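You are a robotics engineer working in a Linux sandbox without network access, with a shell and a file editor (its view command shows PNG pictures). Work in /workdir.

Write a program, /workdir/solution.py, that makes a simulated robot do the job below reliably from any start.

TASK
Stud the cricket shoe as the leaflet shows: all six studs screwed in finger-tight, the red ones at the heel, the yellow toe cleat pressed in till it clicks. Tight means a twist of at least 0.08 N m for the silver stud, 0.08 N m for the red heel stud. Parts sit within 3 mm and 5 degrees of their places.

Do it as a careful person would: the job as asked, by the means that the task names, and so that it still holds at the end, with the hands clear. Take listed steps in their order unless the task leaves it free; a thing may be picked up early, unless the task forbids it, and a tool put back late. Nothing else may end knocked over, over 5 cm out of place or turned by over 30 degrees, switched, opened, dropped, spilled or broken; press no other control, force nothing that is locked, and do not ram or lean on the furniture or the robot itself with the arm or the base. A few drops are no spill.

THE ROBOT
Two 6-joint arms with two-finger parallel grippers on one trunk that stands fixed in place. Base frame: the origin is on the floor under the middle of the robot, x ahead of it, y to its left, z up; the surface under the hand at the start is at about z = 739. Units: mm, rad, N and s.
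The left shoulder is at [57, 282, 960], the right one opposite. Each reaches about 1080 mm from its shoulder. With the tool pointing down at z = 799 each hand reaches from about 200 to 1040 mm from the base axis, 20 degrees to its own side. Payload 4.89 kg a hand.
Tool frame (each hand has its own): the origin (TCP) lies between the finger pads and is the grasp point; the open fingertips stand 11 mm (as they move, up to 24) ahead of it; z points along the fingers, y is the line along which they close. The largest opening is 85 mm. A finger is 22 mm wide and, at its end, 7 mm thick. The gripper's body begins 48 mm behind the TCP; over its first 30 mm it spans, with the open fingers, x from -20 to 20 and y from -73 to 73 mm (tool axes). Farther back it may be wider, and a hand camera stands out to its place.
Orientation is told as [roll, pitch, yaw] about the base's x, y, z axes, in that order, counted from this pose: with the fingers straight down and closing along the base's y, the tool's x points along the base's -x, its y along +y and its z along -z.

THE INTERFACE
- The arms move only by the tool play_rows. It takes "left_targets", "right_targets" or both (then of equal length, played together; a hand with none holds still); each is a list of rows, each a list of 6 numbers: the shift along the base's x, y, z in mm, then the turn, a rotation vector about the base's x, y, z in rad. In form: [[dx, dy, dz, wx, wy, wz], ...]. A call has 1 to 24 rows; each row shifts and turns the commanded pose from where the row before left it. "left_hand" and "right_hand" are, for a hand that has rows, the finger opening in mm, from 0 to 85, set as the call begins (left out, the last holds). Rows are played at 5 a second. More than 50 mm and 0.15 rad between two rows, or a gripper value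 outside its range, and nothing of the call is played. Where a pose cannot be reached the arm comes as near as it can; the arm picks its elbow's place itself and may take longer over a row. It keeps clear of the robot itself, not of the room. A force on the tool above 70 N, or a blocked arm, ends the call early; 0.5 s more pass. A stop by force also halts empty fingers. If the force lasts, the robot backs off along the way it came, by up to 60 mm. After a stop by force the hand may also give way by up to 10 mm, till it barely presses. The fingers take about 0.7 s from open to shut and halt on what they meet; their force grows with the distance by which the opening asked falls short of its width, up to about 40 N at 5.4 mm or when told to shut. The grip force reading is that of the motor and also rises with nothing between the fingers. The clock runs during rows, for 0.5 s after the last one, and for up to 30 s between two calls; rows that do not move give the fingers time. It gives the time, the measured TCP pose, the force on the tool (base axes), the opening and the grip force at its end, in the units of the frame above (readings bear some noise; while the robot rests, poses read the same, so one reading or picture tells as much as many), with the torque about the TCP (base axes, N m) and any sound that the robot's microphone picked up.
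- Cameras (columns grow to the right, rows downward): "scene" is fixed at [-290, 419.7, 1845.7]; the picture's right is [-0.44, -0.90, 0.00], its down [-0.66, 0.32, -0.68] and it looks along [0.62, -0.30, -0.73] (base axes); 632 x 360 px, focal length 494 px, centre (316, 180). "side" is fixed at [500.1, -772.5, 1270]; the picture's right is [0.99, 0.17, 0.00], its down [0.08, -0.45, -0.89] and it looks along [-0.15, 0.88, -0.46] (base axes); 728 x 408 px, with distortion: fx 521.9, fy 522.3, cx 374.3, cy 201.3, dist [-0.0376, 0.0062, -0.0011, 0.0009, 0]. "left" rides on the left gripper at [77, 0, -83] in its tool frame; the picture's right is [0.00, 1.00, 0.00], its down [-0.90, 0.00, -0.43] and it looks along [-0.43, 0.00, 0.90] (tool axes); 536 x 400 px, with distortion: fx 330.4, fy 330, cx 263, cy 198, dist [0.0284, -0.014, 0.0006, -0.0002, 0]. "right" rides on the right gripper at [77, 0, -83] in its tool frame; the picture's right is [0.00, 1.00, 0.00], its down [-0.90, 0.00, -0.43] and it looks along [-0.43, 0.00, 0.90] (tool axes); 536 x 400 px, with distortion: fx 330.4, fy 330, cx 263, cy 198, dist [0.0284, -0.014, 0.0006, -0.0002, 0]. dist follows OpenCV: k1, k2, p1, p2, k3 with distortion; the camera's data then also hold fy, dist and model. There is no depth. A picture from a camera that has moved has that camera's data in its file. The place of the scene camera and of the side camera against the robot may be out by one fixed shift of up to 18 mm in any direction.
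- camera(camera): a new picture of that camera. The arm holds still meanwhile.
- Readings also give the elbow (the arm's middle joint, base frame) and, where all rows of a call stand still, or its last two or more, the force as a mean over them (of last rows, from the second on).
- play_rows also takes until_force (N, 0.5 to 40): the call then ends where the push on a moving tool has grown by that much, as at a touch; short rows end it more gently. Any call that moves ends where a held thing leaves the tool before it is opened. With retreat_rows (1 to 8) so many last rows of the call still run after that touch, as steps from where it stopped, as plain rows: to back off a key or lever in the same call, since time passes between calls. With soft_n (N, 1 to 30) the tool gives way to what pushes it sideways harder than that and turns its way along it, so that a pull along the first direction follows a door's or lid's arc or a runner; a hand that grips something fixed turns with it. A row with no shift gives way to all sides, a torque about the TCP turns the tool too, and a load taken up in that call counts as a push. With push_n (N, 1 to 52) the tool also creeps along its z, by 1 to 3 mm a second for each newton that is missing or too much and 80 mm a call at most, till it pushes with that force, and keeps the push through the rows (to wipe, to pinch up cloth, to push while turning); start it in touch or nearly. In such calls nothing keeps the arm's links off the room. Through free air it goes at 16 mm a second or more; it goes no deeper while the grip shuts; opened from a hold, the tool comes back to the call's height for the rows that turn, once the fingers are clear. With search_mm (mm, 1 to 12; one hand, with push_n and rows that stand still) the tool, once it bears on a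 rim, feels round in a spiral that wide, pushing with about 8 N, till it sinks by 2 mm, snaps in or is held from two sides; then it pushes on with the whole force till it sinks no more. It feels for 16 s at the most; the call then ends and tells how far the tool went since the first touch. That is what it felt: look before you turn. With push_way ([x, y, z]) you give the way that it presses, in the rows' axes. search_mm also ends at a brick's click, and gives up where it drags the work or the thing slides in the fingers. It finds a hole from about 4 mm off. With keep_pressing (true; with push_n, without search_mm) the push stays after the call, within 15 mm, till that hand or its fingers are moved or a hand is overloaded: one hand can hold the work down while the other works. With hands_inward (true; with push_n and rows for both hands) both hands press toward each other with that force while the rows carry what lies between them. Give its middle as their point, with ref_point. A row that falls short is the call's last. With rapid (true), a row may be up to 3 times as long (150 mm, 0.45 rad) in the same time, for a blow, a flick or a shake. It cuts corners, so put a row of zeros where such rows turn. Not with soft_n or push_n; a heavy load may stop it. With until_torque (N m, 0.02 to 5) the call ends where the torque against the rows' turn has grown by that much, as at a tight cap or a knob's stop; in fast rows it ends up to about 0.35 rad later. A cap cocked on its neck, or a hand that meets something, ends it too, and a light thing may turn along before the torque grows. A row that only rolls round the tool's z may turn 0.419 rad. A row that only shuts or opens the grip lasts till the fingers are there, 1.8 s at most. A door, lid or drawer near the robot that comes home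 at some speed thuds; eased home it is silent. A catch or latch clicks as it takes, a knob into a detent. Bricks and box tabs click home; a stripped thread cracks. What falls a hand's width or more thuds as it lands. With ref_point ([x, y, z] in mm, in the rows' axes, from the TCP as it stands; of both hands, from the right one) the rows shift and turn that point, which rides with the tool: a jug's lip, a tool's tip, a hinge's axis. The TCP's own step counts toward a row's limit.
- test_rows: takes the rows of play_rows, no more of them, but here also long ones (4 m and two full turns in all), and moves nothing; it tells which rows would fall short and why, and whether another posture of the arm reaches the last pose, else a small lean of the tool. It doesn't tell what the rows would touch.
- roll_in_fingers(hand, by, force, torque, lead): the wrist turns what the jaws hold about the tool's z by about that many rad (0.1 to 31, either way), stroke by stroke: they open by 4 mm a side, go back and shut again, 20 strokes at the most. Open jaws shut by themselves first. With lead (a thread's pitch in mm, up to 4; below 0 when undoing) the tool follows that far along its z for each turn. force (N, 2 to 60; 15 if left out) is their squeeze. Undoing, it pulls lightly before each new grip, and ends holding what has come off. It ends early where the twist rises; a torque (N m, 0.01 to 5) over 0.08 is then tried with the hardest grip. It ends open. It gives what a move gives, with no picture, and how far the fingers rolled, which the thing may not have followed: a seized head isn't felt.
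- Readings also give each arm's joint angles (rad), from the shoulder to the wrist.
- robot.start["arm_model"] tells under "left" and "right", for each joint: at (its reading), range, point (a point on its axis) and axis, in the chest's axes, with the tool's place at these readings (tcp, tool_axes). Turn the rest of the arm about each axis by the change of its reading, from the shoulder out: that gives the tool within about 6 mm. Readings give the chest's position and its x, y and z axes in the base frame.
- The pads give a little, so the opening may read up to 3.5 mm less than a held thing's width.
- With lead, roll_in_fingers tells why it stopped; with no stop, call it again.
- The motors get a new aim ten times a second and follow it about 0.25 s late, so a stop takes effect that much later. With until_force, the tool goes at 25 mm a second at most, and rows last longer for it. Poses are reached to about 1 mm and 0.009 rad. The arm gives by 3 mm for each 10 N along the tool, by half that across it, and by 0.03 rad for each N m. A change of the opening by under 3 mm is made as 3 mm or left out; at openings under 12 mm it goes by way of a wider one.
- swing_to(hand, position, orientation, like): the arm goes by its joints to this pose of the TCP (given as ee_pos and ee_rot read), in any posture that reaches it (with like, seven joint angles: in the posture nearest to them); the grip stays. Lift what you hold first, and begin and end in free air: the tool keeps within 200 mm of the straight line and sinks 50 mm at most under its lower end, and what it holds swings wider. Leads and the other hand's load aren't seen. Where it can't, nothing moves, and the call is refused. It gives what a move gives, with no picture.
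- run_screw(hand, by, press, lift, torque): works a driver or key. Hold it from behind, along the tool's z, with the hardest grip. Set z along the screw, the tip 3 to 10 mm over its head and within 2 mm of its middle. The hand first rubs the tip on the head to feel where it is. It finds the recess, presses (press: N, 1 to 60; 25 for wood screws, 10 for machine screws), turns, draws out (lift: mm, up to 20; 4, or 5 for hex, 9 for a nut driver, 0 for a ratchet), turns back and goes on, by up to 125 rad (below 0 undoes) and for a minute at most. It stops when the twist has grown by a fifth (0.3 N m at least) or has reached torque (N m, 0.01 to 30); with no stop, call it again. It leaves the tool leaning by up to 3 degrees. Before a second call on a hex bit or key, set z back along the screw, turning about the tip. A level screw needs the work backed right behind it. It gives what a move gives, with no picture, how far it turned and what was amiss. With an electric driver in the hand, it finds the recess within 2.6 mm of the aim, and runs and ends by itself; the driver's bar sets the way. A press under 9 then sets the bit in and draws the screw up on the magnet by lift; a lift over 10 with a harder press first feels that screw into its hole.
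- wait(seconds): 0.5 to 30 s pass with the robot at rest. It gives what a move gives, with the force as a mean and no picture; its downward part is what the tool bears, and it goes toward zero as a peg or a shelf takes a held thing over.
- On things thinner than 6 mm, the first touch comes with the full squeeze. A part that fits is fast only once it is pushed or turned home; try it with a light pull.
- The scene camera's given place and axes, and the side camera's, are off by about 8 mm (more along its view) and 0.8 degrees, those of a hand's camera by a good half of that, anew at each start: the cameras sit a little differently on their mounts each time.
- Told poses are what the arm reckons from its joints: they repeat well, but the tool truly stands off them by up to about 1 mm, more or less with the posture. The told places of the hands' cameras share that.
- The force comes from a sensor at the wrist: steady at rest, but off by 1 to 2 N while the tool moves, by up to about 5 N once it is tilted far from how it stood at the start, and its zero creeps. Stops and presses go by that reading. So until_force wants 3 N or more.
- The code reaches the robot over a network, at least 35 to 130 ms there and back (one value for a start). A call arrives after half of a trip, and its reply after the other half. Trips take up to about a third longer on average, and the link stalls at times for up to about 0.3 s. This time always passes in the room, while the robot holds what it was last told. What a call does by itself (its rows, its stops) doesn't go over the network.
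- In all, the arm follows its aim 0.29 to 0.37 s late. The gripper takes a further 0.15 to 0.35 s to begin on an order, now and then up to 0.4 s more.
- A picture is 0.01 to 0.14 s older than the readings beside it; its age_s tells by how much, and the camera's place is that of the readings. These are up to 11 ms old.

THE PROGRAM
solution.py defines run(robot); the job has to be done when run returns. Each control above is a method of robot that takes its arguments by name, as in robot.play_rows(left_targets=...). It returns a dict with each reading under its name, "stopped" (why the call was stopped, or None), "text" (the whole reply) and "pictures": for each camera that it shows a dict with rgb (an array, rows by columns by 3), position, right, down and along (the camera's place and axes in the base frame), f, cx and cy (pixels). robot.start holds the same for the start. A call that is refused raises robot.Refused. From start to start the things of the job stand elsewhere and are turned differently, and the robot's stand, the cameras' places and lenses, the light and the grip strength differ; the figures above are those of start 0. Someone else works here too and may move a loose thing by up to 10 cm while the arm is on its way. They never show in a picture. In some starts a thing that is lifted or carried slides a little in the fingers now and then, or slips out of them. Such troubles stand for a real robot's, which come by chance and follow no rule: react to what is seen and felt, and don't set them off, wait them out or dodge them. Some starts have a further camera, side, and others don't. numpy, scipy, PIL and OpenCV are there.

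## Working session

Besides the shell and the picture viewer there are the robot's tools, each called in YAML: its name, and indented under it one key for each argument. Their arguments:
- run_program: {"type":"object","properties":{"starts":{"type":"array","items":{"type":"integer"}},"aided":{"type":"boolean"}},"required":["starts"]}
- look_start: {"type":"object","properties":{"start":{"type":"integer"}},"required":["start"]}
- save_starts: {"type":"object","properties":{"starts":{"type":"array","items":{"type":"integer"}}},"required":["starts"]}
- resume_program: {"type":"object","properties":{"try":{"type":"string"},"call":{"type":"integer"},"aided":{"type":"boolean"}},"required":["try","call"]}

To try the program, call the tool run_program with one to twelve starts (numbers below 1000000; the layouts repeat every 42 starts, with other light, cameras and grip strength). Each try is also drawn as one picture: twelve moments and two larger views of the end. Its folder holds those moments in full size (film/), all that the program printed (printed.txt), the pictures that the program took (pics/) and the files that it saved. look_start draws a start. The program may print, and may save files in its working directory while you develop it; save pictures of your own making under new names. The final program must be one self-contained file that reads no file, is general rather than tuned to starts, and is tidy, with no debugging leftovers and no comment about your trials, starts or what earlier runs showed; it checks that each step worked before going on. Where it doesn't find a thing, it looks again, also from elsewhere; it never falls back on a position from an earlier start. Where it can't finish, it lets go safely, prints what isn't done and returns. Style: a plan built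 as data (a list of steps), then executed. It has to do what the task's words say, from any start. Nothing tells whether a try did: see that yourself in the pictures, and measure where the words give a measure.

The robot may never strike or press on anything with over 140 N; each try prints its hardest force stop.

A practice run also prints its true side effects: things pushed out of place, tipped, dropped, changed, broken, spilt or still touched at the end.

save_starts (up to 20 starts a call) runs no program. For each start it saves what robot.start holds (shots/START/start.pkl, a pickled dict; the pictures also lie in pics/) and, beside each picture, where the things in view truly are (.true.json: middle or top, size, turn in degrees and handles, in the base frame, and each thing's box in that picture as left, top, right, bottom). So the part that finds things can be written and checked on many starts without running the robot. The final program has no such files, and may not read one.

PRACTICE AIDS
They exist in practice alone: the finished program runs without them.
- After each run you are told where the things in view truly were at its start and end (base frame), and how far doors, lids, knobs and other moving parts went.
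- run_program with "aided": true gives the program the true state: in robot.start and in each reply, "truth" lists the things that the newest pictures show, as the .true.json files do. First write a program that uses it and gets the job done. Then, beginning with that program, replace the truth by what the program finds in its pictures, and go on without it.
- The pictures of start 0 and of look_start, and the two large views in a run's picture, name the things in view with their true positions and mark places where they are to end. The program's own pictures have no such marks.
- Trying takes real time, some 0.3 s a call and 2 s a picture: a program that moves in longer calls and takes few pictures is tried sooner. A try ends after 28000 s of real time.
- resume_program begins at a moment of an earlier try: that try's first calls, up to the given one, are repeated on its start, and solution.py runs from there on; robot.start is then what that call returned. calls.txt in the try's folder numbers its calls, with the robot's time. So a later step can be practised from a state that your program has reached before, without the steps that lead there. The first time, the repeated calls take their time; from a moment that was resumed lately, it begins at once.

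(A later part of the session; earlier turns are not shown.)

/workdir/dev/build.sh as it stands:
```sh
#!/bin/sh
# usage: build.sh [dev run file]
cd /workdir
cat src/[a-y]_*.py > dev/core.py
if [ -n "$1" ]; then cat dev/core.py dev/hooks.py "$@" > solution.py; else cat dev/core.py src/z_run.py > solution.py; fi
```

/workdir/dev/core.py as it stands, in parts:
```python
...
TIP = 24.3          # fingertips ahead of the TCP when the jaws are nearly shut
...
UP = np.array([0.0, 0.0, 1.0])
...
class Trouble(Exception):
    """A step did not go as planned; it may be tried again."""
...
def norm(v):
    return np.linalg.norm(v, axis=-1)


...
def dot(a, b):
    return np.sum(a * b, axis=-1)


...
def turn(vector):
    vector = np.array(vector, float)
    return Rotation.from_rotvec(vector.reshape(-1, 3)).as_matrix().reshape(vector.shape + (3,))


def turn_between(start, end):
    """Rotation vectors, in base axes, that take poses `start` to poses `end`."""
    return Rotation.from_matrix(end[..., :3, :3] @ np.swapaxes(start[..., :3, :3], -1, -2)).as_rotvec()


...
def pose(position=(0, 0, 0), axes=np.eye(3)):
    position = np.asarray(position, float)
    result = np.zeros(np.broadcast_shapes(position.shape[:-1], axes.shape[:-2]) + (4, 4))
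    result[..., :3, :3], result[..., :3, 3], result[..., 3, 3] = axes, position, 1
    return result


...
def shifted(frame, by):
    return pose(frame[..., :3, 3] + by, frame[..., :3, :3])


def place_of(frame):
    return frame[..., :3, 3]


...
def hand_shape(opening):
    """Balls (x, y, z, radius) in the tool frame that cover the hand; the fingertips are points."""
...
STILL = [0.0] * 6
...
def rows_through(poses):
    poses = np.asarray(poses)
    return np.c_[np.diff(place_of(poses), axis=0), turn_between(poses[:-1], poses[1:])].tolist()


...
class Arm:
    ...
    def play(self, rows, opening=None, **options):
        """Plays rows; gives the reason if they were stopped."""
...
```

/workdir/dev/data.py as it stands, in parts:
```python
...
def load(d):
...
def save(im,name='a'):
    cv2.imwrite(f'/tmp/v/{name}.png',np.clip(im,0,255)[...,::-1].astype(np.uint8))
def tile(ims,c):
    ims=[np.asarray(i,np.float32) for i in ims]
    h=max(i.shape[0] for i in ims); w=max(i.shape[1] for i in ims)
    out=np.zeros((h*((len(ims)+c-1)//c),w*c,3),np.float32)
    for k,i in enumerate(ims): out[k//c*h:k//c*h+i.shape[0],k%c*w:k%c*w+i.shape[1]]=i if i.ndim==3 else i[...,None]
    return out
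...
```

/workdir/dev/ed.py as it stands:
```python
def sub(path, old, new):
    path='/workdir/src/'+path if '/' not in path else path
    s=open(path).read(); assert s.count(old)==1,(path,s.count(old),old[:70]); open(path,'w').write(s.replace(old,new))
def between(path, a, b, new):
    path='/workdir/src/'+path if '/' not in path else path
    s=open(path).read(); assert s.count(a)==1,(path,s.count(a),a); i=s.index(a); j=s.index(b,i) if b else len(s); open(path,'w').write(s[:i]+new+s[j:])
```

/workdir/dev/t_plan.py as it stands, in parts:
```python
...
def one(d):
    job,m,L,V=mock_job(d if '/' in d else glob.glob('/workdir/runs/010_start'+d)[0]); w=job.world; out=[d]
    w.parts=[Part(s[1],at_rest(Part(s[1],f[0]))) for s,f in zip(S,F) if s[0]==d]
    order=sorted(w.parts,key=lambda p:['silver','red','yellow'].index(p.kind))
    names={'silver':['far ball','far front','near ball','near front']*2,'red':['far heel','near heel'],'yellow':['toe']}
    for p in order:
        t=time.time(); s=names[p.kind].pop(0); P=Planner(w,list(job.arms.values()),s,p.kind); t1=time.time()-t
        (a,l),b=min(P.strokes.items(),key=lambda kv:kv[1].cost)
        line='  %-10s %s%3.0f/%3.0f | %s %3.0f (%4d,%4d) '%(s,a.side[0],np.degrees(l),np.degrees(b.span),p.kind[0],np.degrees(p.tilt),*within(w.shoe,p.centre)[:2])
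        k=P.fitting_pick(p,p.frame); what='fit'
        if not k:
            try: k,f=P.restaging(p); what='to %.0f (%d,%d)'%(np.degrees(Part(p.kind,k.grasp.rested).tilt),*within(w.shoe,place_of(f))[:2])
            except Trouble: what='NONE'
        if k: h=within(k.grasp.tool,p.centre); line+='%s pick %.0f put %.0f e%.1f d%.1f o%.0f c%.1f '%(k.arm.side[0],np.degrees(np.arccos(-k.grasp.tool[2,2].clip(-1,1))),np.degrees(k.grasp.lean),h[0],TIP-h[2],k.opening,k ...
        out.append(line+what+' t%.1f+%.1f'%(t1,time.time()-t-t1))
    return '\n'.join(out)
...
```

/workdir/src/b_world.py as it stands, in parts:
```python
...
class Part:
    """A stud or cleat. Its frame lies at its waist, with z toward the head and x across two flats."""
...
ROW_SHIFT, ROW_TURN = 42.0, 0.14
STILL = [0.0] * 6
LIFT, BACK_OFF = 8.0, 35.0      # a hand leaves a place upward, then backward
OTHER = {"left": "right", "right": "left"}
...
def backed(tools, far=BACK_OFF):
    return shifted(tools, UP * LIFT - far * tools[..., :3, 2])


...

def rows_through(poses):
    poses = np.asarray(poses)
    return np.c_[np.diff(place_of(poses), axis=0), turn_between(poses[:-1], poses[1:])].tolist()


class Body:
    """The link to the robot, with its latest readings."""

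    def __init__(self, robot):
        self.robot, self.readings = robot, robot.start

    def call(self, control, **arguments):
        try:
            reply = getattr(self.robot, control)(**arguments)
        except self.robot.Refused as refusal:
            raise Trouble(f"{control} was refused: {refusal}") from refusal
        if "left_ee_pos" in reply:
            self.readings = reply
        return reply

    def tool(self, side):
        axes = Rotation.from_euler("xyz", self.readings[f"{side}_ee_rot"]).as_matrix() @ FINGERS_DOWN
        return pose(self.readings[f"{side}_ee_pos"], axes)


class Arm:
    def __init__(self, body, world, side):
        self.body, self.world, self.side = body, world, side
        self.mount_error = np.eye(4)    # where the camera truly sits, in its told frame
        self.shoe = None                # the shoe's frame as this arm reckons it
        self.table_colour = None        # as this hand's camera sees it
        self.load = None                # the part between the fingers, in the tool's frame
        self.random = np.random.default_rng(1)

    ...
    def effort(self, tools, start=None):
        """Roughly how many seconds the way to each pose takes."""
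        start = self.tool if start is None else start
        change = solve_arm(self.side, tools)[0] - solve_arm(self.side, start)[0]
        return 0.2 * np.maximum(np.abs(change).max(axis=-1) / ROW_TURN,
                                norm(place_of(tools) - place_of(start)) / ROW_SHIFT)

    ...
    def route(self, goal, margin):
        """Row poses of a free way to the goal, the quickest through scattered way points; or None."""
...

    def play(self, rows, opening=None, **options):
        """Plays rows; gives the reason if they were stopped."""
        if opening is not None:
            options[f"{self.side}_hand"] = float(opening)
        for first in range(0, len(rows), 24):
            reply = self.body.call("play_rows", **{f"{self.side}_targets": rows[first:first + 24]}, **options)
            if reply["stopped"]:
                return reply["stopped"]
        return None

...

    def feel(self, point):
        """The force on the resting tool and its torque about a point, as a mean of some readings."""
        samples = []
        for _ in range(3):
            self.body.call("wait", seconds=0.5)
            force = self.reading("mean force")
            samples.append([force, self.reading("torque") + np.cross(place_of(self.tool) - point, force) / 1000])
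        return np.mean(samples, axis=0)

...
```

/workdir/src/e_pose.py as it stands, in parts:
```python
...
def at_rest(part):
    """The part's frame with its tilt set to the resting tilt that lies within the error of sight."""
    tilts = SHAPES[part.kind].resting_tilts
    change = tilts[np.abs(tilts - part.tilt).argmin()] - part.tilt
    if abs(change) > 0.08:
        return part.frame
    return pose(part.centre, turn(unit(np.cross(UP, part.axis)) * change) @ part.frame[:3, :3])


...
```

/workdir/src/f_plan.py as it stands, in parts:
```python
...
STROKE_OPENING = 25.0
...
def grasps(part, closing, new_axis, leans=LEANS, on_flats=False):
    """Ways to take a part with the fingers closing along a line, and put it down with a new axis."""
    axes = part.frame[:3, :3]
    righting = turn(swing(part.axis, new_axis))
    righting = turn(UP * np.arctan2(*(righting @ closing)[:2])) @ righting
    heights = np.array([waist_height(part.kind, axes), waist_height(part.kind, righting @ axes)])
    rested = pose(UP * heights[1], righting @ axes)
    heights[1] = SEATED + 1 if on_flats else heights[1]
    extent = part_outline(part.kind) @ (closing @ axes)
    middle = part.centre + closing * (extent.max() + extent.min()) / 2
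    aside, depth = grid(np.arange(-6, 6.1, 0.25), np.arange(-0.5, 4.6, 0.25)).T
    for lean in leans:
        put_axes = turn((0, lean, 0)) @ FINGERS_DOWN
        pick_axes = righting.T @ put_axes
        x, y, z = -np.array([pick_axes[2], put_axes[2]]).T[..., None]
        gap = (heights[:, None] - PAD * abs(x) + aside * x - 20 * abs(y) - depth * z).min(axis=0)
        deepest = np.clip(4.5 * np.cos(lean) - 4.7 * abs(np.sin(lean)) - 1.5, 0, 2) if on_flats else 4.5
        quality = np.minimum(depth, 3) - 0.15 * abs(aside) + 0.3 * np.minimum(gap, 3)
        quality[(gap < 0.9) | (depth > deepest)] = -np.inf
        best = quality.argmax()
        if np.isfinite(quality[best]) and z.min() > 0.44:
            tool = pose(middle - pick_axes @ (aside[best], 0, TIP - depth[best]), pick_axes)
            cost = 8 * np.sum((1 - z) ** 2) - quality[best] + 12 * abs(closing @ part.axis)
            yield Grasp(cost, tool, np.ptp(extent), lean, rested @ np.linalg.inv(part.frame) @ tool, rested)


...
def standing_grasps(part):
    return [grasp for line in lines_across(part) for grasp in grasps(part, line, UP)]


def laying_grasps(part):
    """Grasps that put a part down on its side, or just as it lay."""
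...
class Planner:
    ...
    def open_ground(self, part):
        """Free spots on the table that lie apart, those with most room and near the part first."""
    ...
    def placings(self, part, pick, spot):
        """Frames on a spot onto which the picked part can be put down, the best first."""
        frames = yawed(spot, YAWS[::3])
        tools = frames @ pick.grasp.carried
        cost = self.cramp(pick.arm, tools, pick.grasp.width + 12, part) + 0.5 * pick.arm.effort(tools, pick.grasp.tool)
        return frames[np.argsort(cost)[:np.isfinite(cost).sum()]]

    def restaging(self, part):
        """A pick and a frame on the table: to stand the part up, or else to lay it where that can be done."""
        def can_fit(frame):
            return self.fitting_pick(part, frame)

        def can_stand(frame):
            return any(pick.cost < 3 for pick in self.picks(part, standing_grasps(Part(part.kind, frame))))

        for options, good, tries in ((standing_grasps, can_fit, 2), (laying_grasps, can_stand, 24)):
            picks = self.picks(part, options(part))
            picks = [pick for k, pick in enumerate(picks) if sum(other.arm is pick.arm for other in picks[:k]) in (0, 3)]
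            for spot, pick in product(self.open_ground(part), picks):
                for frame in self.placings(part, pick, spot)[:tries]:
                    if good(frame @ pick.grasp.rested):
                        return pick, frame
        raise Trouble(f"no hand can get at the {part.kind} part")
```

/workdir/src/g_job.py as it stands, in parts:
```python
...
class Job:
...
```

run_program:
  starts: [0,8,9,31]
  aided: true

```text
start 0: the program ran to its end; ended at 93 s after 43 calls; force stops 0; side effects: none; picture: runs/011_start0/film.png
truly, at the start (base frame, mm): silver stud middle [314.0, 106.0, 749.0], turned 20.0 degrees; silver stud middle [422.0, -49.0, 749.0], turned -107.0 degrees; silver stud middle [331.0, -182.0, 749.0], turned -40.0 degrees; silver stud middle [449.0, -242.0, 749.0], turned 22.0 degrees; red heel stud middle [434.0, 59.0, 747.0], turned -39.0 degrees; red heel stud middle [456.0, -185.0, 747.0], turned 73.0 degrees; yellow toe cleat middle [451.0, 18.0, 746.0], turned -40.0 degrees; long air duct middle [565.0, 345.0, 799.0], turned -82.0 degrees; short air duct middle [571.0, 275.0, 772.0], turned -82.0 degrees; orange nozzle middle [438.0, 340.0, 783.0], turned -87.0 degrees; boot warmer leaflet middle [749.0, 531.0, 872.0], turned -85.0 degrees; stud leaflet middle [770.0, 27.0, 872.0], turned -72.0 degrees; orange nozzle middle [399.0, 261.0, 783.0], turned -87.0 degrees; long stud block middle [391.0, -161.0, 748.0], turned -85.0 degrees; black riser middle [478.0, -365.0, 760.0], turned -81.0 degrees; dark side brush middle [601.0, -390.0, 755.0], turned -85.0 degrees
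truly, at the end (base frame, mm): silver stud middle [314.0, 106.0, 749.0], turned 20.0 degrees; silver stud middle [422.0, -49.0, 749.0], turned -107.0 degrees; silver stud middle [331.0, -182.0, 749.0], turned -40.0 degrees; silver stud middle [449.0, -242.0, 749.0], turned 22.0 degrees; red heel stud middle [448.0, 113.0, 747.0], turned 7.0 degrees; red heel stud middle [456.0, -185.0, 747.0], turned 73.0 degrees; yellow toe cleat middle [451.0, 18.0, 746.0], turned -40.0 degrees; short stud block middle [372.0, 68.0, 748.0], turned -85.0 degrees; orange nozzle middle [399.0, 261.0, 783.0], turned -87.0 degrees; long stud block middle [391.0, -161.0, 748.0], turned -85.0 degrees; short air duct middle [571.0, 275.0, 772.0], turned -82.0 degrees; orange nozzle middle [438.0, 340.0, 783.0], turned -87.0 degrees; long air duct middle [565.0, 345.0, 799.0], turned -82.0 degrees; stud leaflet middle [770.0, 27.0, 872.0], turned -72.0 degrees; filter hood middle [336.0, 436.0, 749.0], turned -85.0 degrees; flat tread brush middle [410.0, -511.0, 759.0], turned -87.0 degrees
red tilt 99; the red part has moved

start 8: the program ran to its end; ended at 239 s after 130 calls; force stops 0; side effects: toe cleat is still touched; picture: runs/011_start8/film.png
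truly, at the start (base frame, mm): silver stud middle [720.0, 142.0, 747.0], turned -96.0 degrees; silver stud middle [648.0, -51.0, 747.0], turned 149.0 degrees; silver stud middle [708.0, -124.0, 745.0], turned -90.0 degrees; silver stud middle [619.0, -255.0, 745.0], turned 100.0 degrees; red heel stud middle [741.0, 99.0, 745.0], turned -119.0 degrees; red heel stud middle [750.0, -159.0, 745.0], turned -175.0 degrees; yellow toe cleat middle [733.0, 1.0, 744.0], turned 141.0 degrees; orange nozzle middle [692.0, 268.0, 781.0], turned -87.0 degrees
truly, at the end (base frame, mm): silver stud middle [720.0, 142.0, 747.0], turned -96.0 degrees; silver stud middle [648.0, -51.0, 747.0], turned 149.0 degrees; silver stud middle [708.0, -124.0, 745.0], turned -90.0 degrees; silver stud middle [619.0, -255.0, 745.0], turned 100.0 degrees; red heel stud middle [741.0, 99.0, 745.0], turned -119.0 degrees; red heel stud middle [742.0, -181.0, 749.0], turned -168.0 degrees; yellow toe cleat middle [830.0, -150.0, 914.0], turned 125.0 degrees; long stud block middle [665.0, -169.0, 746.0], turned -70.0 degrees; stud leaflet middle [1017.0, 17.0, 869.0], turned -89.0 degrees; black riser middle [776.0, -358.0, 758.0], turned -81.0 degrees; dark side brush middle [898.0, -382.0, 753.0], turned -85.0 degrees; orange clamp knob middle [687.0, -376.0, 745.0], turned -85.0 degrees; short stud block middle [666.0, 74.0, 746.0], turned -85.0 degrees; flat tread brush middle [709.0, -504.0, 757.0], turned -87.0 degrees
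red tilt 93; red tilt 0; yellow tilt 90; yellow tilt 0;

start 9: the program ran to its end; ended at 273 s after 148 calls; force stops 0; side effects: toe cleat is still touched; picture: runs/011_start9/film.png
truly, at the start (base frame, mm): silver stud middle [367.0, 136.0, 754.0], turned -2.0 degrees; silver stud middle [334.0, -137.0, 755.0], turned 82.0 degrees; silver stud middle [299.0, -187.0, 755.0], turned 172.0 degrees; silver stud middle [324.0, -298.0, 755.0], turned 167.0 degrees; red heel stud middle [375.0, -41.0, 753.0], turned -75.0 degrees; red heel stud middle [436.0, -239.0, 753.0], turned -140.0 degrees; yellow toe cleat middle [310.0, -93.0, 753.0], turned -151.0 degrees; long stud block middle [389.0, -223.0, 755.0], turned -88.0 degrees; long air duct middle [588.0, 273.0, 806.0], turned -85.0 degrees; black riser middle [465.0, -431.0, 767.0], turned -84.0 degrees; orange nozzle middle [418.0, 198.0, 790.0], turned -90.0 degrees; short air duct middle [590.0, 203.0, 779.0], turned -85.0 degrees; orange nozzle middle [461.0, 275.0, 790.0], turned -90.0 degrees; dark side brush middle [586.0, -462.0, 762.0], turned -88.0 degrees; orange clamp knob middle [375.0, -444.0, 754.0], turned -88.0 degrees
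truly, at the end (base frame, mm): silver stud middle [367.0, 136.0, 754.0], turned -2.0 degrees; silver stud middle [334.0, -137.0, 755.0], turned 82.0 degrees; silver stud middle [299.0, -187.0, 755.0], turned 172.0 degrees; silver stud middle [324.0, -298.0, 755.0], turned 167.0 degrees; red heel stud middle [424.0, -87.0, 758.0], turned 90.0 degrees; red heel stud middle [436.0, -239.0, 753.0], turned -140.0 degrees; yellow toe cleat middle [532.0, -227.0, 923.0], turned 76.0 degrees; long stud block middle [389.0, -223.0, 755.0], turned -88.0 degrees; black riser middle [465.0, -431.0, 767.0], turned -84.0 degrees; dark side brush middle [586.0, -462.0, 762.0], turned -88.0 degrees; stud leaflet middle [839.0, -205.0, 878.0], turned -83.0 degrees; orange clamp knob middle [375.0, -444.0, 754.0], turned -88.0 degrees; short stud block middle [386.0, 38.0, 755.0], turned -76.0 degrees; flat tread brush middle [390.0, -573.0, 766.0], turned -90.0 degrees
red tilt 99; red tilt 0; yellow tilt 90; yellow tilt 90; yellow tilt 0;

start 31: the program ran to its end; ended at 479 s after 281 calls; force stops 0; side effects: toe cleat is still touched; picture: runs/011_start31/film.png
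truly, at the start (base frame, mm): silver stud middle [733.0, 128.0, 742.0], turned -119.0 degrees; silver stud middle [643.0, -49.0, 742.0], turned 13.0 degrees; silver stud middle [607.0, -142.0, 742.0], turned -25.0 degrees; silver stud middle [691.0, -288.0, 742.0], turned -157.0 degrees; red heel stud middle [748.0, 92.0, 741.0], turned 56.0 degrees; red heel stud middle [715.0, -236.0, 741.0], turned -1.0 degrees; yellow toe cleat middle [664.0, 85.0, 742.0], turned -89.0 degrees; orange nozzle middle [722.0, 295.0, 777.0], turned -92.0 degrees; orange nozzle middle [766.0, 370.0, 777.0], turned -92.0 degrees; short stud block middle [668.0, 162.0, 742.0], turned -87.0 degrees; filter hood middle [672.0, 474.0, 743.0], turned -90.0 degrees; long air duct middle [893.0, 365.0, 793.0], turned -87.0 degrees; short air duct middle [893.0, 295.0, 766.0], turned -87.0 degrees
truly, at the end (base frame, mm): silver stud middle [733.0, 128.0, 742.0], turned -119.0 degrees; silver stud middle [643.0, -49.0, 742.0], turned 13.0 degrees; silver stud middle [607.0, -142.0, 742.0], turned -25.0 degrees; silver stud middle [691.0, -288.0, 742.0], turned -157.0 degrees; red heel stud middle [748.0, 92.0, 741.0], turned 56.0 degrees; red heel stud middle [735.0, -245.0, 741.0], turned 16.0 degrees; yellow toe cleat middle [824.0, -133.0, 911.0], turned -147.0 degrees; long stud block middle [681.0, -126.0, 742.0], turned -90.0 degrees; black riser middle [753.0, -336.0, 754.0], turned -86.0 degrees; dark side brush middle [873.0, -370.0, 749.0], turned -90.0 degrees; orange clamp knob middle [663.0, -346.0, 741.0], turned -90.0 degrees; stud leaflet middle [1118.0, 82.0, 865.0], turned -87.0 degrees; short stud block middle [668.0, 162.0, 742.0], turned -87.0 degrees; flat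 tread brush middle [674.0, -476.0, 753.0], turned -92.0 degrees
red tilt 93; red tilt 99; red tilt 99; red tilt 99; red tilt 99; yellow tilt 126; yellow tilt 90; yellow tilt 90; yellow tilt 0;
```

```bash
cd /workdir && cat > dev/tr.sh <<'EOF'
#!/bin/sh
# notes only
grep -vE '^[0-9]+ ' /workdir/runs/$1/trace.txt | cut -c1-${2:-150}
EOF
chmod +x dev/tr.sh; awk '/fit_part/{c++} c==1' runs/011_start8/trace.txt | cut -c1-175; echo; dev/tr.sh 011_start31 | head -40
```

```text
   > fit_part red [ 750.72 -159.19  744.72] tilt 93 match 0.52 off guess [ 1.32 -0.07 -1.98]
   TRUE red he [750.0, -159.0, 745.0] yaw -175.0 tilt 99 [734.0, 755.0]
PLAN left put lean 56 to tilt 0 [ 0.5 -0.  22.8]
40 77.8 r travel<park<use 15 [389.6, -499.2, 1199.5] [0.002, 0.004, 0.002] F [0.2, 0.4, -0.3] Tz 0.0 w 85.3 0.2
41 79.5 l grip<take<run 1 [390.1, 499.9, 1199.6] [0.0, -0.002, -0.002] F [0.3, 0.3, 0.1] Tz -0.02 w 27.7 0.1
42 84.5 l travel<take<run 21 [715.6, -161.5, 799.8] [-0.002, -0.646, 0.072] F [-1.0, 0.1, 0.0] Tz -0.03 w 27.7 0.1
43 camera left view 18
   > track red shift(tool) [-0.78 -0.41 -0.4 ] match 0.56 at [ 5.05 -0.09 65.17]
44 87.0 l glide<come_down<take 4 [738.2, -160.6, 771.4] [-0.003, -0.646, 0.072] F [-0.7, -0.4, 0.2] Tz 0.03 w 27.7 0.0
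45 88.3 l glide<come_down<take 3 [738.0, -160.8, 767.6] [0.005, -0.649, 0.058] F [-0.7, -0.1, 0.4] Tz 0.0 w 27.7 0.1
46 89.4 l glide<settle<come_down 2 [738.0, -160.8, 767.5] [-0.004, -0.646, 0.072] F [-0.6, -0.3, 0.5] Tz 0.02 w 27.7 0.0
47 90.5 l glide<settle<come_down 2 [737.8, -160.6, 766.3] [-0.004, -0.646, 0.072] F [-0.4, -0.5, 0.5] Tz 0.04 w 27.7 0.0
48 91.6 l glide<settle<come_down 2 [737.6, -159.6, 766.8] [0.01, -0.642, 0.063] F [-0.4, 0.0, -0.5] Tz -0.01 w 27.7 0.0
49 92.7 l glide<settle<come_down 2 [738.0, -160.7, 767.8] [-0.003, -0.646, 0.063] F [-0.5, -0.5, -0.5] Tz 0.03 w 27.7 0.0
50 95.2 l come_down<take<run 9 [737.8, -160.9, 763.6] [-0.003, -0.646, 0.063] F [-0.6, -0.3, 0.2] Tz 0.02 w 27.7 0.0
51 96.7 l grip<take<run 1 [737.8, -161.0, 763.6] [-0.003, -0.646, 0.063] F [-0.6, -0.3, 0.4] Tz 0.01 w 16.9 30.9
52 98.7 l withdraw<take<run 6 [717.0, -161.7, 800.1] [-0.003, -0.646, 0.063] F [-0.9, -0.5, -0.2] Tz 0.0 w 16.9 31.0
   TRUE red he [729.0, -161.0, 781.0] yaw -171.0 tilt 99 [770.0, 792.0]
53 104.3 l travel<put_down<run 24 [696.2, -193.4, 787.2] [0.009, 0.975, -2.875] F [-0.5, 0.0, -0.1] Tz -0.01 w 16.9 30.9
54 105.2 l travel<put_down<run 1 [696.4, -193.2, 787.1] [0.009, 0.975, -2.875] F [-0.7, -0.1, -0.1] Tz -0.02 w 16.9 30.7
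55 camera left view 19
   > track red shift(tool) [ 1.08 -0.29  0.8 ] match 0.49 at [ 0.19 -0.   22.51]
56 107.6 l glide<come_down<put_down 4 [723.2, -185.4, 768.5] [-0.005, 0.981, -2.885] F [-1.2, -0.9, 0.1] Tz 0.06 w 16.9 29.7
57 109.1 l glide<come_down<put_down 4 [724.2, -185.0, 763.5] [0.007, 0.976, -2.875] F [-1.3, -0.5, 0.2] Tz 0.01 w 16.9 30.9
58 110.2 l glide<settle<come_down 2 [724.1, -185.1, 763.1] [-0.006, 0.977, -2.88] F [-0.9, -0.1, 0.1] Tz -0.03 w 16.9 31.3
59 111.4 l glide<settle<come_down 2 [724.1, -185.1, 763.2] [-0.006, 0.977, -2.878] F [-0.9, -0.2, -0.2] Tz -0.02 w 16.9 30.9
60 112.5 l glide<settle<come_down 2 [723.0, -185.8, 763.1] [0.009, 0.972, -2.878] F [-1.4, 0.0, 0.6] Tz -0.05 w 16.9 30.6
61 113.6 l glide<settle<come_down 2 [724.3, -185.0, 762.8] [-0.005, 0.977, -2.888] F [-0.7, -0.3, -0.1] Tz -0.01 w 16.9 30.7
62 115.4 l come_down<put_down<run 9 [724.1, -185.2, 760.9] [-0.003, 0.983, -2.887] F [-0.8, -0.4, 0.9] Tz 0.0 w 16.9 30.8 stopped in row 6 (left hand): the force on the tool c
63 116.5 l grip<put_down<run 1 [724.1, -185.2, 760.8] [-0.003, 0.983, -2.887] F [-1.2, -0.6, 0.2] Tz 0.02 w 28.8 0.1
64 118.4 l withdraw<put_down<run 6 [696.2, -192.4, 788.0] [-0.003, 0.983, -2.887] F [-0.3, -0.8, -0.6] Tz 0.06 w 28.8 0.1
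put [ 0.38 -0.08  0.83]
   TRUE red he [742.0, -181.0, 749.0] yaw -168.0 tilt 1 [737.0, 761.0]
65 123.8 l travel<park<use 23 [390.2, 500.4, 1199.0] [-0.002, -0.001, 0.002] F [0.7, 0.1, -0.2] Tz -0.01 w 28.8 0.0
66 128.7 r travel<close_views<study 20 [705.2, -162.6, 812.2] [-0.07, 0.307, 2.595] F [-0.6, -0.2, 0.6] Tz 0.02 w 85.3 0.0
67 camera right view 20
68 130.6 r travel<close_views<study 5 [682.5, -120.1, 833.1] [0.276, 0.709, 2.761] F [0.5, 0.5, 0.4] Tz -0.09 w 85.3 0.1
69 camera right view 21
70 134.8 r travel<close_views<study 16 [729.1, -162.6, 821.1] [-0.298, -0.203, 1.028] F [-0.3, 0.4, 0.2] Tz -0.03 w 85.3 0.0
71 camera right view 22

   > fit_part red [ 715.94 -235.35  740.95] tilt 93 match 0.55 off guess [-1.96 -0.66 -2.8 ]
   TRUE red he [715.0, -236.0, 741.0] yaw -1.0 tilt 99 [730.0, 751.0]
PLAN left put lean -10 to tilt 93 [ 0.    0.35 21.3 ]
   > track red shift(tool) [-0.07 -1.44 -0.05] match 0.42 at [ 1.28  0.46 64.64]
   TRUE red he [711.0, -234.0, 782.0] yaw 29.0 tilt 100 [770.0, 794.0]
   > track red shift(tool) [-0.39  1.18 -0.28] match 0.40 at [-0.43  0.35 21.43]
put [-0.21  0.37  0.07]
   TRUE red he [735.0, -246.0, 741.0] yaw -9.0 tilt 99 [730.0, 751.0]
   > fit_part red [ 736.08 -245.41  741.06] tilt 95 match 0.55 off guess [ 0.43 -1.03 -1.26]
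   TRUE red he [735.0, -246.0, 741.0] yaw -9.0 tilt 99 [730.0, 751.0]
PLAN right put lean -21 to tilt 99 [ 0.  -0.  21.3]
   > track red shift(tool) [-0.22 -0.8  -0.09] match 0.62 at [ 2.9   0.11 63.2 ]
   TRUE red he [723.0, -244.0, 781.0] yaw -4.0 tilt 99 [770.0, 791.0]
   > track red shift(tool) [ 0.07 -0.39  0.07] match 0.65 at [-0.3  -0.   21.08]
put [-0.12  0.01 -0.9 ]
   TRUE red he [735.0, -244.0, 741.0] yaw 17.0 tilt 99 [730.0, 751.0]
   > fit_part red [ 734.83 -244.4   741.34] tilt 98 match 0.51 off guess [-0.91  0.33  0.28]
   TRUE red he [735.0, -244.0, 741.0] yaw 17.0 tilt 99 [730.0, 751.0]
PLAN right put lean 21 to tilt 99 [-0.  -0.  21.3]
   > track red shift(tool) [-0.21 -0.08 -0.11] match 0.47 at [-2.54 -0.35 63.8 ]
   TRUE red he [747.0, -240.0, 781.0] yaw 15.0 tilt 99 [770.0, 792.0]
   > track red shift(tool) [-0.16 -0.   -0.11] match 0.48 at [ 0.34  0.   21.27]
put [ 0.36  0.05 -0.44]
   TRUE red he [736.0, -244.0, 741.0] yaw 16.0 tilt 99 [730.0, 751.0]
   > fit_part red [ 736.09 -244.44  741.34] tilt 97 match 0.51 off guess [-0.13  0.25 -0.17]
   TRUE red he [736.0, -244.0, 741.0] yaw 16.0 tilt 99 [730.0, 751.0]
PLAN right put lean 21 to tilt 99 [ 0.  -0.  21.3]
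   > track red shift(tool) [0.07 0.   0.04] match 0.46 at [-3.12 -1.25 64.06]
   TRUE red he [748.0, -240.0, 781.0] yaw 14.0 tilt 99 [770.0, 792.0]
   > track red shift(tool) [-0.16 -0.1  -0.11] match 0.47 at [-0.01 -0.   21.31]
put [-0.12  0.83 -0.57]
   TRUE red he [736.0, -244.0, 741.0] yaw 14.0 tilt 99 [730.0, 751.0]
   > fit_part red [ 735.8  -243.86  741.  ] tilt 96 match 0.52 off guess [ 0.05  0.06 -0.44]
   TRUE red he [736.0, -244.0, 741.0] yaw 14.0 tilt 99 [730.0, 751.0]
PLAN right put lean 21 to tilt 99 [ 0.   0.  21.3]
   > track red shift(tool) [0.14 0.   0.07] match 0.48 at [-2.99  0.24 63.37]
   TRUE red he [748.0, -240.0, 782.0] yaw 14.0 tilt 99 [771.0, 792.0]
   > track red shift(tool) [-0.64  0.29 -0.45] match 0.51 at [ 0.    0.   22.31]
put [-0.09  0.2  -1.66]
   TRUE red he [735.0, -245.0, 741.0] yaw 16.0 tilt 99 [730.0, 751.0]
```

```bash
cd /workdir && cat > dev/run3.py <<'EOF'
def run(robot):
    job=Job(robot); a=job.arms['left']; T0=a.tool; cmd=np.zeros(6); out=[]
    def go(rows,**k):
        nonlocal cmd
        a.play(rows,**k); cmd=cmd+np.sum(rows,axis=0); e=np.array(rows_through([T0,a.tool])[0])-cmd
        out.append('%s -> %s %s'%(np.round(np.sum(rows,0)*[1,1,1,1000,1000,1000],1).tolist(),np.round(e[:3],1).tolist(),np.rint(e[3:]*1000).astype(int).tolist()))
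    I=np.eye(6)
    go([STILL]); go([STILL]*3)
    for k,s in((0,.3),(1,.3),(2,.3),(3,.003)):
        for sg in (1,1,1,1,-1,-1,-1,-1): go([(I[k]*s*sg).tolist(),STILL])
    for k in (0,1,2):
        for sg in (1,1,-1,-1): go([(I[k]*5*sg).tolist(),STILL])
    for sg in (1,1,-1,-1): go([(I[2]*.5*sg).tolist()]*8+[STILL],until_force=4)
    open('servo.txt','w').write('\n'.join(out))
EOF
sh dev/build.sh dev/run3.py
```

```text
(no output)
```

resume_program:
  try: "011_start8"
  call: 42

```text
start 8: the program ran to its end; ended at 146 s after 50 calls; force stops 0; side effects: none; picture: runs/012_start8/film.png
truly, at the start (base frame, mm): silver stud middle [720.0, 142.0, 747.0], turned -96.0 degrees; silver stud middle [648.0, -51.0, 747.0], turned 149.0 degrees; silver stud middle [708.0, -124.0, 745.0], turned -90.0 degrees; silver stud middle [619.0, -255.0, 745.0], turned 100.0 degrees; red heel stud middle [741.0, 99.0, 745.0], turned -119.0 degrees; red heel stud middle [750.0, -159.0, 745.0], turned -175.0 degrees; yellow toe cleat middle [733.0, 1.0, 744.0], turned 141.0 degrees; orange nozzle middle [692.0, 268.0, 781.0], turned -87.0 degrees
truly, at the end (base frame, mm): silver stud middle [720.0, 142.0, 747.0], turned -96.0 degrees; silver stud middle [648.0, -51.0, 747.0], turned 149.0 degrees; silver stud middle [708.0, -124.0, 745.0], turned -90.0 degrees; silver stud middle [619.0, -255.0, 745.0], turned 100.0 degrees; red heel stud middle [741.0, 99.0, 745.0], turned -119.0 degrees; red heel stud middle [750.0, -159.0, 745.0], turned -175.0 degrees; yellow toe cleat middle [733.0, 1.0, 744.0], turned 141.0 degrees; long stud block middle [665.0, -169.0, 746.0], turned -70.0 degrees; black riser middle [776.0, -358.0, 758.0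], turned -81.0 degrees; orange clamp knob middle [687.0, -376.0, 745.0], turned -85.0 degrees; short stud block middle [666.0, 74.0, 746.0], turned -85.0 degrees; dark side brush middle [898.0, -382.0, 753.0], turned -85.0 degrees; stud leaflet middle [1017.0, 17.0, 869.0], turned -89.0 degrees; flat tread brush middle [709.0, -504.0, 757.0], turned -87.0 degrees; orange nozzle middle [692.0, 268.0, 781.0], turned -87.0 degrees
```

```bash
cd /workdir && sed 's/, 0.0/,0/g; s/, -0.0/,0/g; s/\[0.0/[0/;s/\[-0.0/[0/' runs/012_start8/servo.txt | paste - -
```

```text
[0,0,0,0,0,0] -> [0.5, -0.1, 0.2] [-2, 0, -1]	[0,0,0,0,0,0] -> [0.5, -0.1, 0.2] [-2, 0, -1]
[0.3,0,0,0,0,0] -> [0.2, -0.1, 0.2] [-2, 0, -1]	[0.3,0,0,0,0,0] -> [1.0, -0.4, 0.1] [-2, 0, -1]
[0.3,0,0,0,0,0] -> [0.7, -0.5, 0.2] [-2, 0, -1]	[0.3,0,0,0,0,0] -> [0.4, -0.5, 0.2] [-2, 0, -1]
[-0.3,0,0,0,0,0] -> [0.7, -0.5, 0.2] [-2, 0, -1]	[-0.3,0,0,0,0,0] -> [1.0, -0.5, 0.2] [-2, 0, -1]
[-0.3,0,0,0,0,0] -> [1.3, -0.5, 0.2] [-2, 0, -1]	[-0.3,0,0,0,0,0] -> [0.4,0, 0.3] [-2, 0, -1]
[0, 0.3,0,0,0,0] -> [0.4, -0.3, 0.2] [-2, 0, -1]	[0, 0.3,0,0,0,0] -> [0.5, -0.6, 0.2] [-2, 0, -1]
[0, 0.3,0,0,0,0] -> [1.0,0, 0.4] [-2, 0, -1]	[0, 0.3,0,0,0,0] -> [1.0, -0.4, 0.3] [-2, 0, -1]
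[0, -0.3,0,0,0,0] -> [1.0,0, 0.3] [-2, 0, -1]	[0, -0.3,0,0,0,0] -> [1.0, 0.3, 0.3] [-2, 0, -1]
[0, -0.3,0,0,0,0] -> [0.5, -0.4, 0.1] [-2, 0, -1]	[0, -0.3,0,0,0,0] -> [0.5, -0.1, 0.1] [-2, 0, -1]
[0,0, 0.3,0,0,0] -> [0.5, -0.1, -0.2] [-2, 0, -1]	[0,0, 0.3,0,0,0] -> [0.5, -0.1, -0.5] [-2, 0, -1]
[0,0, 0.3,0,0,0] -> [0.5,0, 0.2] [-2, 0, -1]	[0,0, 0.3,0,0,0] -> [0.5, -0.1, -0.1] [-2, 0, -1]
[0,0, -0.3,0,0,0] -> [0.5, -0.1, 0.2] [-2, 0, -1]	[0,0, -0.3,0,0,0] -> [0.7, -0.1, -0.6] [-2, 0, -1]
[0,0, -0.3,0,0,0] -> [0.7, -0.1, -0.3] [-2, 0, -1]	[0,0, -0.3,0,0,0] -> [0.7, -0.1,0] [-2, 0, -1]
[0,0,0, 3.0,0,0] -> [0.7, -0.1,0] [-5, 0, -1]	[0,0,0, 3.0,0,0] -> [0.6, -0.2, -0.1] [1, -3, -1]
[0,0,0, 3.0,0,0] -> [0.8, -0.2,0] [1, 3, -1]	[0,0,0, 3.0,0,0] -> [0.7, -0.2,0] [-2, 5, -1]
[0,0,0, -3.0,0,0] -> [0.7, -0.2,0] [1, 5, -1]	[0,0,0, -3.0,0,0] -> [0.7, -0.2,0] [4, 5, -1]
[0,0,0, -3.0,0,0] -> [0.7, -0.2,0] [7, 5, -1]	[0,0,0, -3.0,0,0] -> [0.7,0,0] [-1, 0, -2]
[5.0,0,0,0,0,0] -> [0.7, -0.7,0] [-1, 0, -2]	[5.0,0,0,0,0,0] -> [0.7, -0.4, 0.2] [-1, 0, -2]
[-5.0,0,0,0,0,0] -> [0.8, -0.5,0] [-1, 0, -2]	[-5.0,0,0,0,0,0] -> [0.4, -0.4, -0.3] [-1, 0, -2]
[0, 5.0,0,0,0,0] -> [1.1, -0.2,0] [-1, 0, -2]	[0, 5.0,0,0,0,0] -> [0.6, -0.4, -0.4] [-1, 0, -2]
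[0, -5.0,0,0,0,0] -> [0.5,0, -0.3] [-1, 0, -2]	[0, -5.0,0,0,0,0] -> [0.8, -0.6, -0.3] [-1, 0, -2]
[0,0, 5.0,0,0,0] -> [0.8, -0.4, 0.2] [-1, 0, -2]	[0,0, 5.0,0,0,0] -> [0.8, -0.5, 0.3] [-1, 0, -2]
[0,0, -5.0,0,0,0] -> [0.8, -0.4, 0.1] [-1, 0, -2]	[0,0, -5.0,0,0,0] -> [1.1, -0.3, -0.3] [-1, 0, -2]
[0,0, 4.0,0,0,0] -> [0.9, -0.5, 0.3] [-1, 0, -2]	[0,0, 4.0,0,0,0] -> [1.0, -0.3, -0.6] [-1, 0, -2]
[0,0, -4.0,0,0,0] -> [1.0, -0.1, 0.2] [-1, 0, -2]	[0,0, -4.0,0,0,0] -> [1.0,0, 0.1] [-1, 0, -2]
```

```bash
cd /workdir && python3 - <<'EOF'
import sys; sys.path.insert(0,'dev')
from ed import *
between('b_world.py','def rows_through(poses):','class Body','''def rows_between(starts, ends):
    return np.concatenate([place_of(ends) - place_of(starts), turn_between(starts, ends)], axis=-1)


def moved(start, rows):
    return pose(place_of(start) + rows[..., :3], turn(rows[..., 3:]) @ start[:3, :3])


def nearest_on(way, tool):
    """The pose on a way that lies nearest to a tool pose."""
    scale = np.repeat([1, 100], 3)
    rows, rests = rows_between(way[:-1], way[1:]) * scale, rows_between(way[:-1], tool) * scale
    done = rows * np.clip(dot(rests, rows) / (dot(rows, rows) + 1e-9), 0, 1)[:, None]
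    row = norm(rests - done).argmin()
    return moved(way[row], done[row] / scale)


''')
sub('b_world.py','STILL = [0.0] * 6\n','')
sub('b_world.py','''        self.load = None ''','''        self.aim = self.tool            # the commanded pose, from which the next row counts
        self.load = None ''')
sub('b_world.py','''        start = self.tool
        ends = np.array([start, goal])''','''        start = self.aim
        ends = np.array([start, goal])''')
between('b_world.py','    def play(self, rows','    def feel','''    def follow(self, poses, **options):
        """Moves through poses, one to a row; gives the reason if that was stopped."""
        for first in range(0, len(poses), 24):
            way = np.array([self.aim, *poses[first:first + 24]])
            options[f"{self.side}_targets"] = rows_between(way[:-1], way[1:]).tolist()
            stopped = self.body.call("play_rows", **options)["stopped"]
            self.aim = nearest_on(way, self.tool) if stopped else way[-1]
            if "push_n" in options or norm(place_of(self.aim) - place_of(self.tool)) > 4:
                self.aim = self.tool
            if stopped:
                return stopped
        return None

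    def grip(self, opening):
        self.follow([self.aim], **{f"{self.side}_hand": float(opening)})
        return self.opening

    def travel(self, goal):
        way = self.route(goal, 22.0) or self.route(goal, 10.0) or self.route(goal, 2.0)
        if not way:
            raise Trouble(f"the {self.side} hand has no free way")
        stopped = self.follow(way + [goal])
        if stopped or norm(place_of(self.tool) - place_of(goal)) > 4:
            raise Trouble(f"the {self.side} hand did not get to its aim: {stopped}")
        self.aim = moved(self.aim, 0.25 * rows_between(self.aim, self.tool))   # keeps the reckoning from drifting

    def glide(self, goal, step=12.0, **options):
        """A straight move in rows of the given length."""
        row = rows_between(self.aim, goal)
        count = int(np.ceil(max(norm(row[:3]) / step, norm(row[3:]) / ROW_TURN, 1)))
        return self.follow([*moved(self.aim, np.outer(np.arange(1, count + 1) / count, row)), goal], **options)

    def come_down(self, goal, beyond=0.0):
        """Goes to just over a goal and feels its way down; tells whether it touched something."""
        if self.glide(shifted(goal, UP * LIFT), until_force=6):
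            raise Trouble(f"the {self.side} hand met something on its way in")
        return bool(self.glide(shifted(goal, -UP * beyond), 0.8, until_force=3.5))

    def withdraw(self):
        return self.follow([shifted(self.aim, UP * 2)] + [backed(self.aim, BACK_OFF * k / 3) for k in (0, 0, 1, 2, 3)])

''')
sub('e_pose.py','abs(change) > 0.08','abs(change) > 0.14')
sub('f_plan.py','''    for lean in leans:
        put_axes''','''    hand = hand_shape(STROKE_OPENING)
    hand = hand[hand[:, 3] > 0] - (0, 0, TIP, 0)
    for lean in leans:
        put_axes''')
sub('f_plan.py','''        if np.isfinite(quality[best]) and z.min() > 0.44:''','''        if np.isfinite(quality[best]) and np.all(-np.hstack([x, y, z]) @ hand[:, :3].T > hand[:, 3] - 1):''')
between('f_plan.py','    def restaging(self, part):',None,'''    def restaging(self, part, options, useful, tries):
        """A pick, and a frame on the table at which it can leave the part to good use; or None."""
        picks = self.picks(part, options)
        picks = [pick for k, pick in enumerate(picks) if sum(other.arm is pick.arm for other in picks[:k]) in (0, 1, 4)]
        for spot, pick in product(self.open_ground(part) if picks else [], picks):
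            for frame in self.placings(part, pick, spot)[:tries] @ pick.grasp.rested:
                if useful(part, frame):
                    return pick, frame
        return None

    def standing_move(self, part, frame):
        """Stands the part, which lies at a frame, where it can be picked for fitting."""
        return self.restaging(part, standing_grasps(Part(part.kind, frame)), self.fitting_pick, 2)

    def laying_move(self, part):
        """Lays the part where it can be stood up, even if it rolls a little."""
        def roomy(part, frame):
            return all(self.standing_move(part, pose(place_of(frame), turn(yaw * UP) @ frame[:3, :3]))
                       for yaw in (0, -0.3, 0.3))
        return self.restaging(part, laying_grasps(part), roomy, 24)
''')
EOF
sed -i "s/k,f=P.restaging(p);/k,f=P.standing_move(p,p.frame) or P.laying_move(p);/; s/except Trouble: what/except TypeError: what/" dev/t_plan.py
sh dev/build.sh dev/run2.py; cd dev;  OMP_NUM_THREADS=1 python3 t_plan.py | grep -v " fit t"
```

```text
0
  far heel   l  0/300 | r  99 ( 120, -81) l pick 10 put -10 e-0.0 d3.0 o28 c-5.8 to 99 (225,-135) t0.2+0.7
  near heel  l  0/300 | r  99 (-126, -85) l pick 21 put -21 e0.0 d3.0 o28 c-5.9 to 99 (-30,-195) t0.2+3.2
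  toe        l  0/  0 | y  90 ( -82, -69) r pick 42 put -42 e6.0 d3.0 o25 c2.9 to 90 (-30,-195) t0.2+4.5
10
  far front  r  0/300 | s  99 (  48, -85) r pick 32 put -32 e6.0 d3.0 o29 c4.8 to 99 (-224,-134) t0.1+1.5
  far heel   l  0/300 | r  99 ( 114, -79) l pick 21 put -21 e-0.0 d3.0 o28 c-6.1 to 99 (-224,-134) t0.2+0.7
  toe        r  0/  0 | y  90 ( -92,-206) l pick 31 put 60 e0.5 d1.0 o25 c-1.9 to 0 (-224,-179) t0.1+0.2
13
  near ball  l  0/300 | s   0 (  -3, -74) l pick 32 put -32 e-0.0 d3.0 o27 c-5.7 to 0 (60,-104) t0.2+0.2
  far heel   l  0/300 | r  37 ( 147,  35) NONE t0.2+0.2
  near heel  l  0/300 | r  99 (-122,-209) l pick 0 put 0 e0.0 d3.0 o28 c-7.6 to 99 (-210,-89) t0.2+1.1
  toe        l  0/  0 | y  90 (   5,-161) r pick 10 put -10 e0.0 d3.0 o28 c6.4 to 90 (75,-105) t0.2+1.0
25
  far ball   l-28/ 60 | s   0 ( 195,-181) r pick 0 put 0 e-0.0 d3.0 o27 c-6.9 to 0 (135,-209) t0.1+0.5
  far heel   l  0/300 | r  99 ( 172, -98) r pick 32 put -32 e6.0 d3.0 o29 c-0.9 to 99 (224,-104) t0.1+0.7
  near heel  l  0/300 | r  99 ( -83,-199) r pick 0 put 0 e-0.0 d3.0 o35 c5.0 to 99 (-269,-179) t0.1+0.5
  toe        r-35/  0 | y  90 ( -55, -62) l pick 53 put 53 e-6.0 d3.0 o29 c9.6 to 90 (-269,-179) t0.1+1.8
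27
  far ball   l  0/ 60 | s  99 (  67,-228) l pick 0 put 0 e0.0 d3.0 o28 c-7.6 to 99 (-90,-104) t0.2+0.5
  far front  l -7/120 | s  99 ( -20,-121) l pick 43 put 56 e1.3 d0.7 o28 c-0.4 to 0 (-60,-105) t0.2+0.1
  far heel   l  0/ 60 | r  99 ( 117, -96) l pick 43 put 56 e1.3 d0.7 o28 c-1.2 to 0 (120,-90) t0.2+0.1
  near heel  l  0/300 | r  99 ( -84,-172) r pick 0 put 0 e-0.0 d3.0 o29 c0.1 to 99 (-105,-120) t0.2+0.4
  toe        r  0/  0 | y  90 ( -31,-168) r pick 41 put 49 e2.2 d0.8 o25 c-1.8 to 0 (-90,-104) t0.2+0.2
3
  far ball   l  0/300 | s 127 (  14, -71) r pick 49 put 21 e-5.8 d3.0 o28 c-2.8 to 99 (-60,-165) t0.2+0.3
  far heel   l  0/300 | r  99 (-158, -67) l pick 21 put -21 e-0.0 d3.0 o29 c-2.6 to 99 (-300,-180) t0.2+0.8
  toe        l  0/  0 | y  90 (-147,-193) l pick 0 put 0 e-0.0 d3.0 o27 c0.9 to 90 (-60,-180) t0.2+1.6
31
  far heel   l  0/300 | r  99 ( 200,-110) r pick 21 put 21 e0.0 d3.0 o28 c0.3 to 99 (209,-90) t0.1+0.7
  near heel  l  0/300 | r  99 (-125, -78) l pick 53 put 53 e-6.0 d3.0 o28 c0.6 to 99 (-59,-195) t0.1+1.3
  toe        r  0/  0 | y 126 (-116,-162) l pick 2 put 35 e-6.0 d3.0 o24 c-3.2 to 89 (-59,-164) t0.1+0.9
7
  far front  r  0/300 | s   0 (  66, -69) l pick 35 put -35 e0.2 d3.0 o27 c-6.9 to 0 (-269,-180) t0.1+0.2
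  near ball  l  0/300 | s   0 (   3, -81) l pick 28 put -28 e-0.0 d3.0 o27 c-7.2 to 0 (-269,-180) t0.2+0.2
  far heel   l  0/300 | r  99 ( 142,-100) l pick 11 put 10 e0.0 d3.0 o35 c5.8 to 99 (224,-104) t0.1+0.4
  near heel  l  0/300 | r 113 ( -85, -61) NONE t0.2+0.0
  toe        r  0/  0 | y  90 ( -51, -68) l pick 53 put 53 e-6.0 d3.0 o27 c7.2 to 90 (-269,-180) t0.1+0.8
8
  far ball   r  0/300 | s  99 ( 184,-217) r pick 0 put 0 e0.0 d3.0 o28 c-7.6 to 99 (239,-194) t0.1+0.5
  far front  r  0/300 | s  99 (  63,-120) r pick 21 put 21 e-0.0 d3.0 o28 c-3.0 to 99 (29,-105) t0.1+0.4
  far heel   l  0/300 | r  99 (  99, -80) r pick 40 put 60 e0.7 d0.8 o28 c-1.1 to 0 (119,-89) t0.1+0.1
  near heel  l  0/300 | r  99 (-158, -69) l pick 21 put -21 e0.0 d3.0 o34 c4.3 to 99 (-269,-179) t0.1+0.4
  toe        r  0/  0 | y  90 ( -62, -87) l pick 30 put 60 e0.5 d1.0 o25 c-2.2 to 0 (-14,-104) t0.1+0.1
9
  near front l  0/300 | s  99 (-268,-159) r pick 40 put 60 e0.7 d0.8 o28 c0.9 to 0 (-284,-194) t0.2+0.1
  far heel   l  0/300 | r  99 ( 106, -95) l pick 10 put -10 e-0.0 d3.0 o29 c-2.0 to 99 (-44,-104) t0.2+0.6
  near heel  l  0/300 | r  99 ( -91,-152) l pick 57 put -42 e-3.3 d1.2 o28 c5.4 to 0 (-44,-104) t0.2+0.1
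  toe        l  0/  0 | y  90 ( -39,-221) r pick 11 put -10 e0.0 d3.0 o25 c-6.6 to 90 (-44,-104) t0.2+1.0
```

```bash
cd /workdir && for s in 8 9 31; do dev/tr.sh 011_start$s | tail -9; echo; done; cd dev; python3 - <<'EOF'
from data import *
ims=[]
for s in (8,31):
    L,V=load('/workdir/runs/011_start%d'%s)
    for v in ((V[18],V[19],V[-1]) if s==8 else (V[-1],)): ims.append(v.rgb[110:360,120:410])
save(tile(ims,4))
EOF
```

```text
put [-0.58  0.8   0.59]
   TRUE yellow [716.0, -46.0, 746.0] yaw 150.0 tilt 0 [737.0, 755.0]
   > fit_part yellow [715.93 -45.78 748.53] tilt 3 match 0.58 off guess [-0.45 -0.16 -0.26]
   TRUE yellow [716.0, -46.0, 746.0] yaw 150.0 tilt 0 [737.0, 755.0]
   > track yellow shift(tool) [-0.07 -0.4  -0.03] match 0.64 at [ 0.84  0.92 65.13]
   > track yellow shift(tool) [-0.55  0.1  -0.39] match 0.41 at [ 0.53 -0.   22.54]
socket shift [0.13 0.22 0.1 ]
touched False [-0.05 -0.04 -3.09] axis [-0.01 -0.    1.  ]
   TRUE yellow [830.0, -150.0, 914.0] yaw 125.0 tilt 0 [905.0, 924.0]

put [-0.44  0.3   0.4 ]
   TRUE yellow [316.0, 62.0, 755.0] yaw -66.0 tilt 0 [746.0, 764.0]
   > fit_part yellow [315.47  61.65 757.76] tilt 2 match 0.60 off guess [0.13 0.24 0.34]
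   TRUE yellow [316.0, 62.0, 755.0] yaw -66.0 tilt 0 [746.0, 764.0]
   > track yellow shift(tool) [-0.14 -0.4  -0.07] match 0.69 at [ 0.9  -0.57 65.44]
   > track yellow shift(tool) [0.21 0.1  0.18] match 0.39 at [-0.57  0.   22.77]
socket shift [ 0.59 -0.42  0.37]
touched False [ 0.07  0.29 -3.56] axis [ 0. -0.  1.]
   TRUE yellow [532.0, -227.0, 923.0] yaw 76.0 tilt 0 [914.0, 932.0]

put [-0.12  0.24 -0.34]
   TRUE yellow [646.0, 26.0, 742.0] yaw 114.0 tilt 0 [733.0, 751.0]
   > fit_part yellow [646.92  24.79 744.82] tilt 1 match 0.56 off guess [ 0.37 -0.98 -0.09]
   TRUE yellow [646.0, 26.0, 742.0] yaw 114.0 tilt 0 [733.0, 751.0]
   > track yellow shift(tool) [1.37 0.56 0.65] match 0.62 at [ 0.71  1.93 64.27]
   > track yellow shift(tool) [-0.49 -0.5  -0.32] match 0.50 at [ 0.09 -0.   22.94]
socket shift [ 0.11 -0.7  -0.02]
touched False [ 0.    0.32 -3.94] axis [0.01 0.   1.  ]
   TRUE yellow [824.0, -133.0, 911.0] yaw -147.0 tilt 2 [901.0, 920.0]
```

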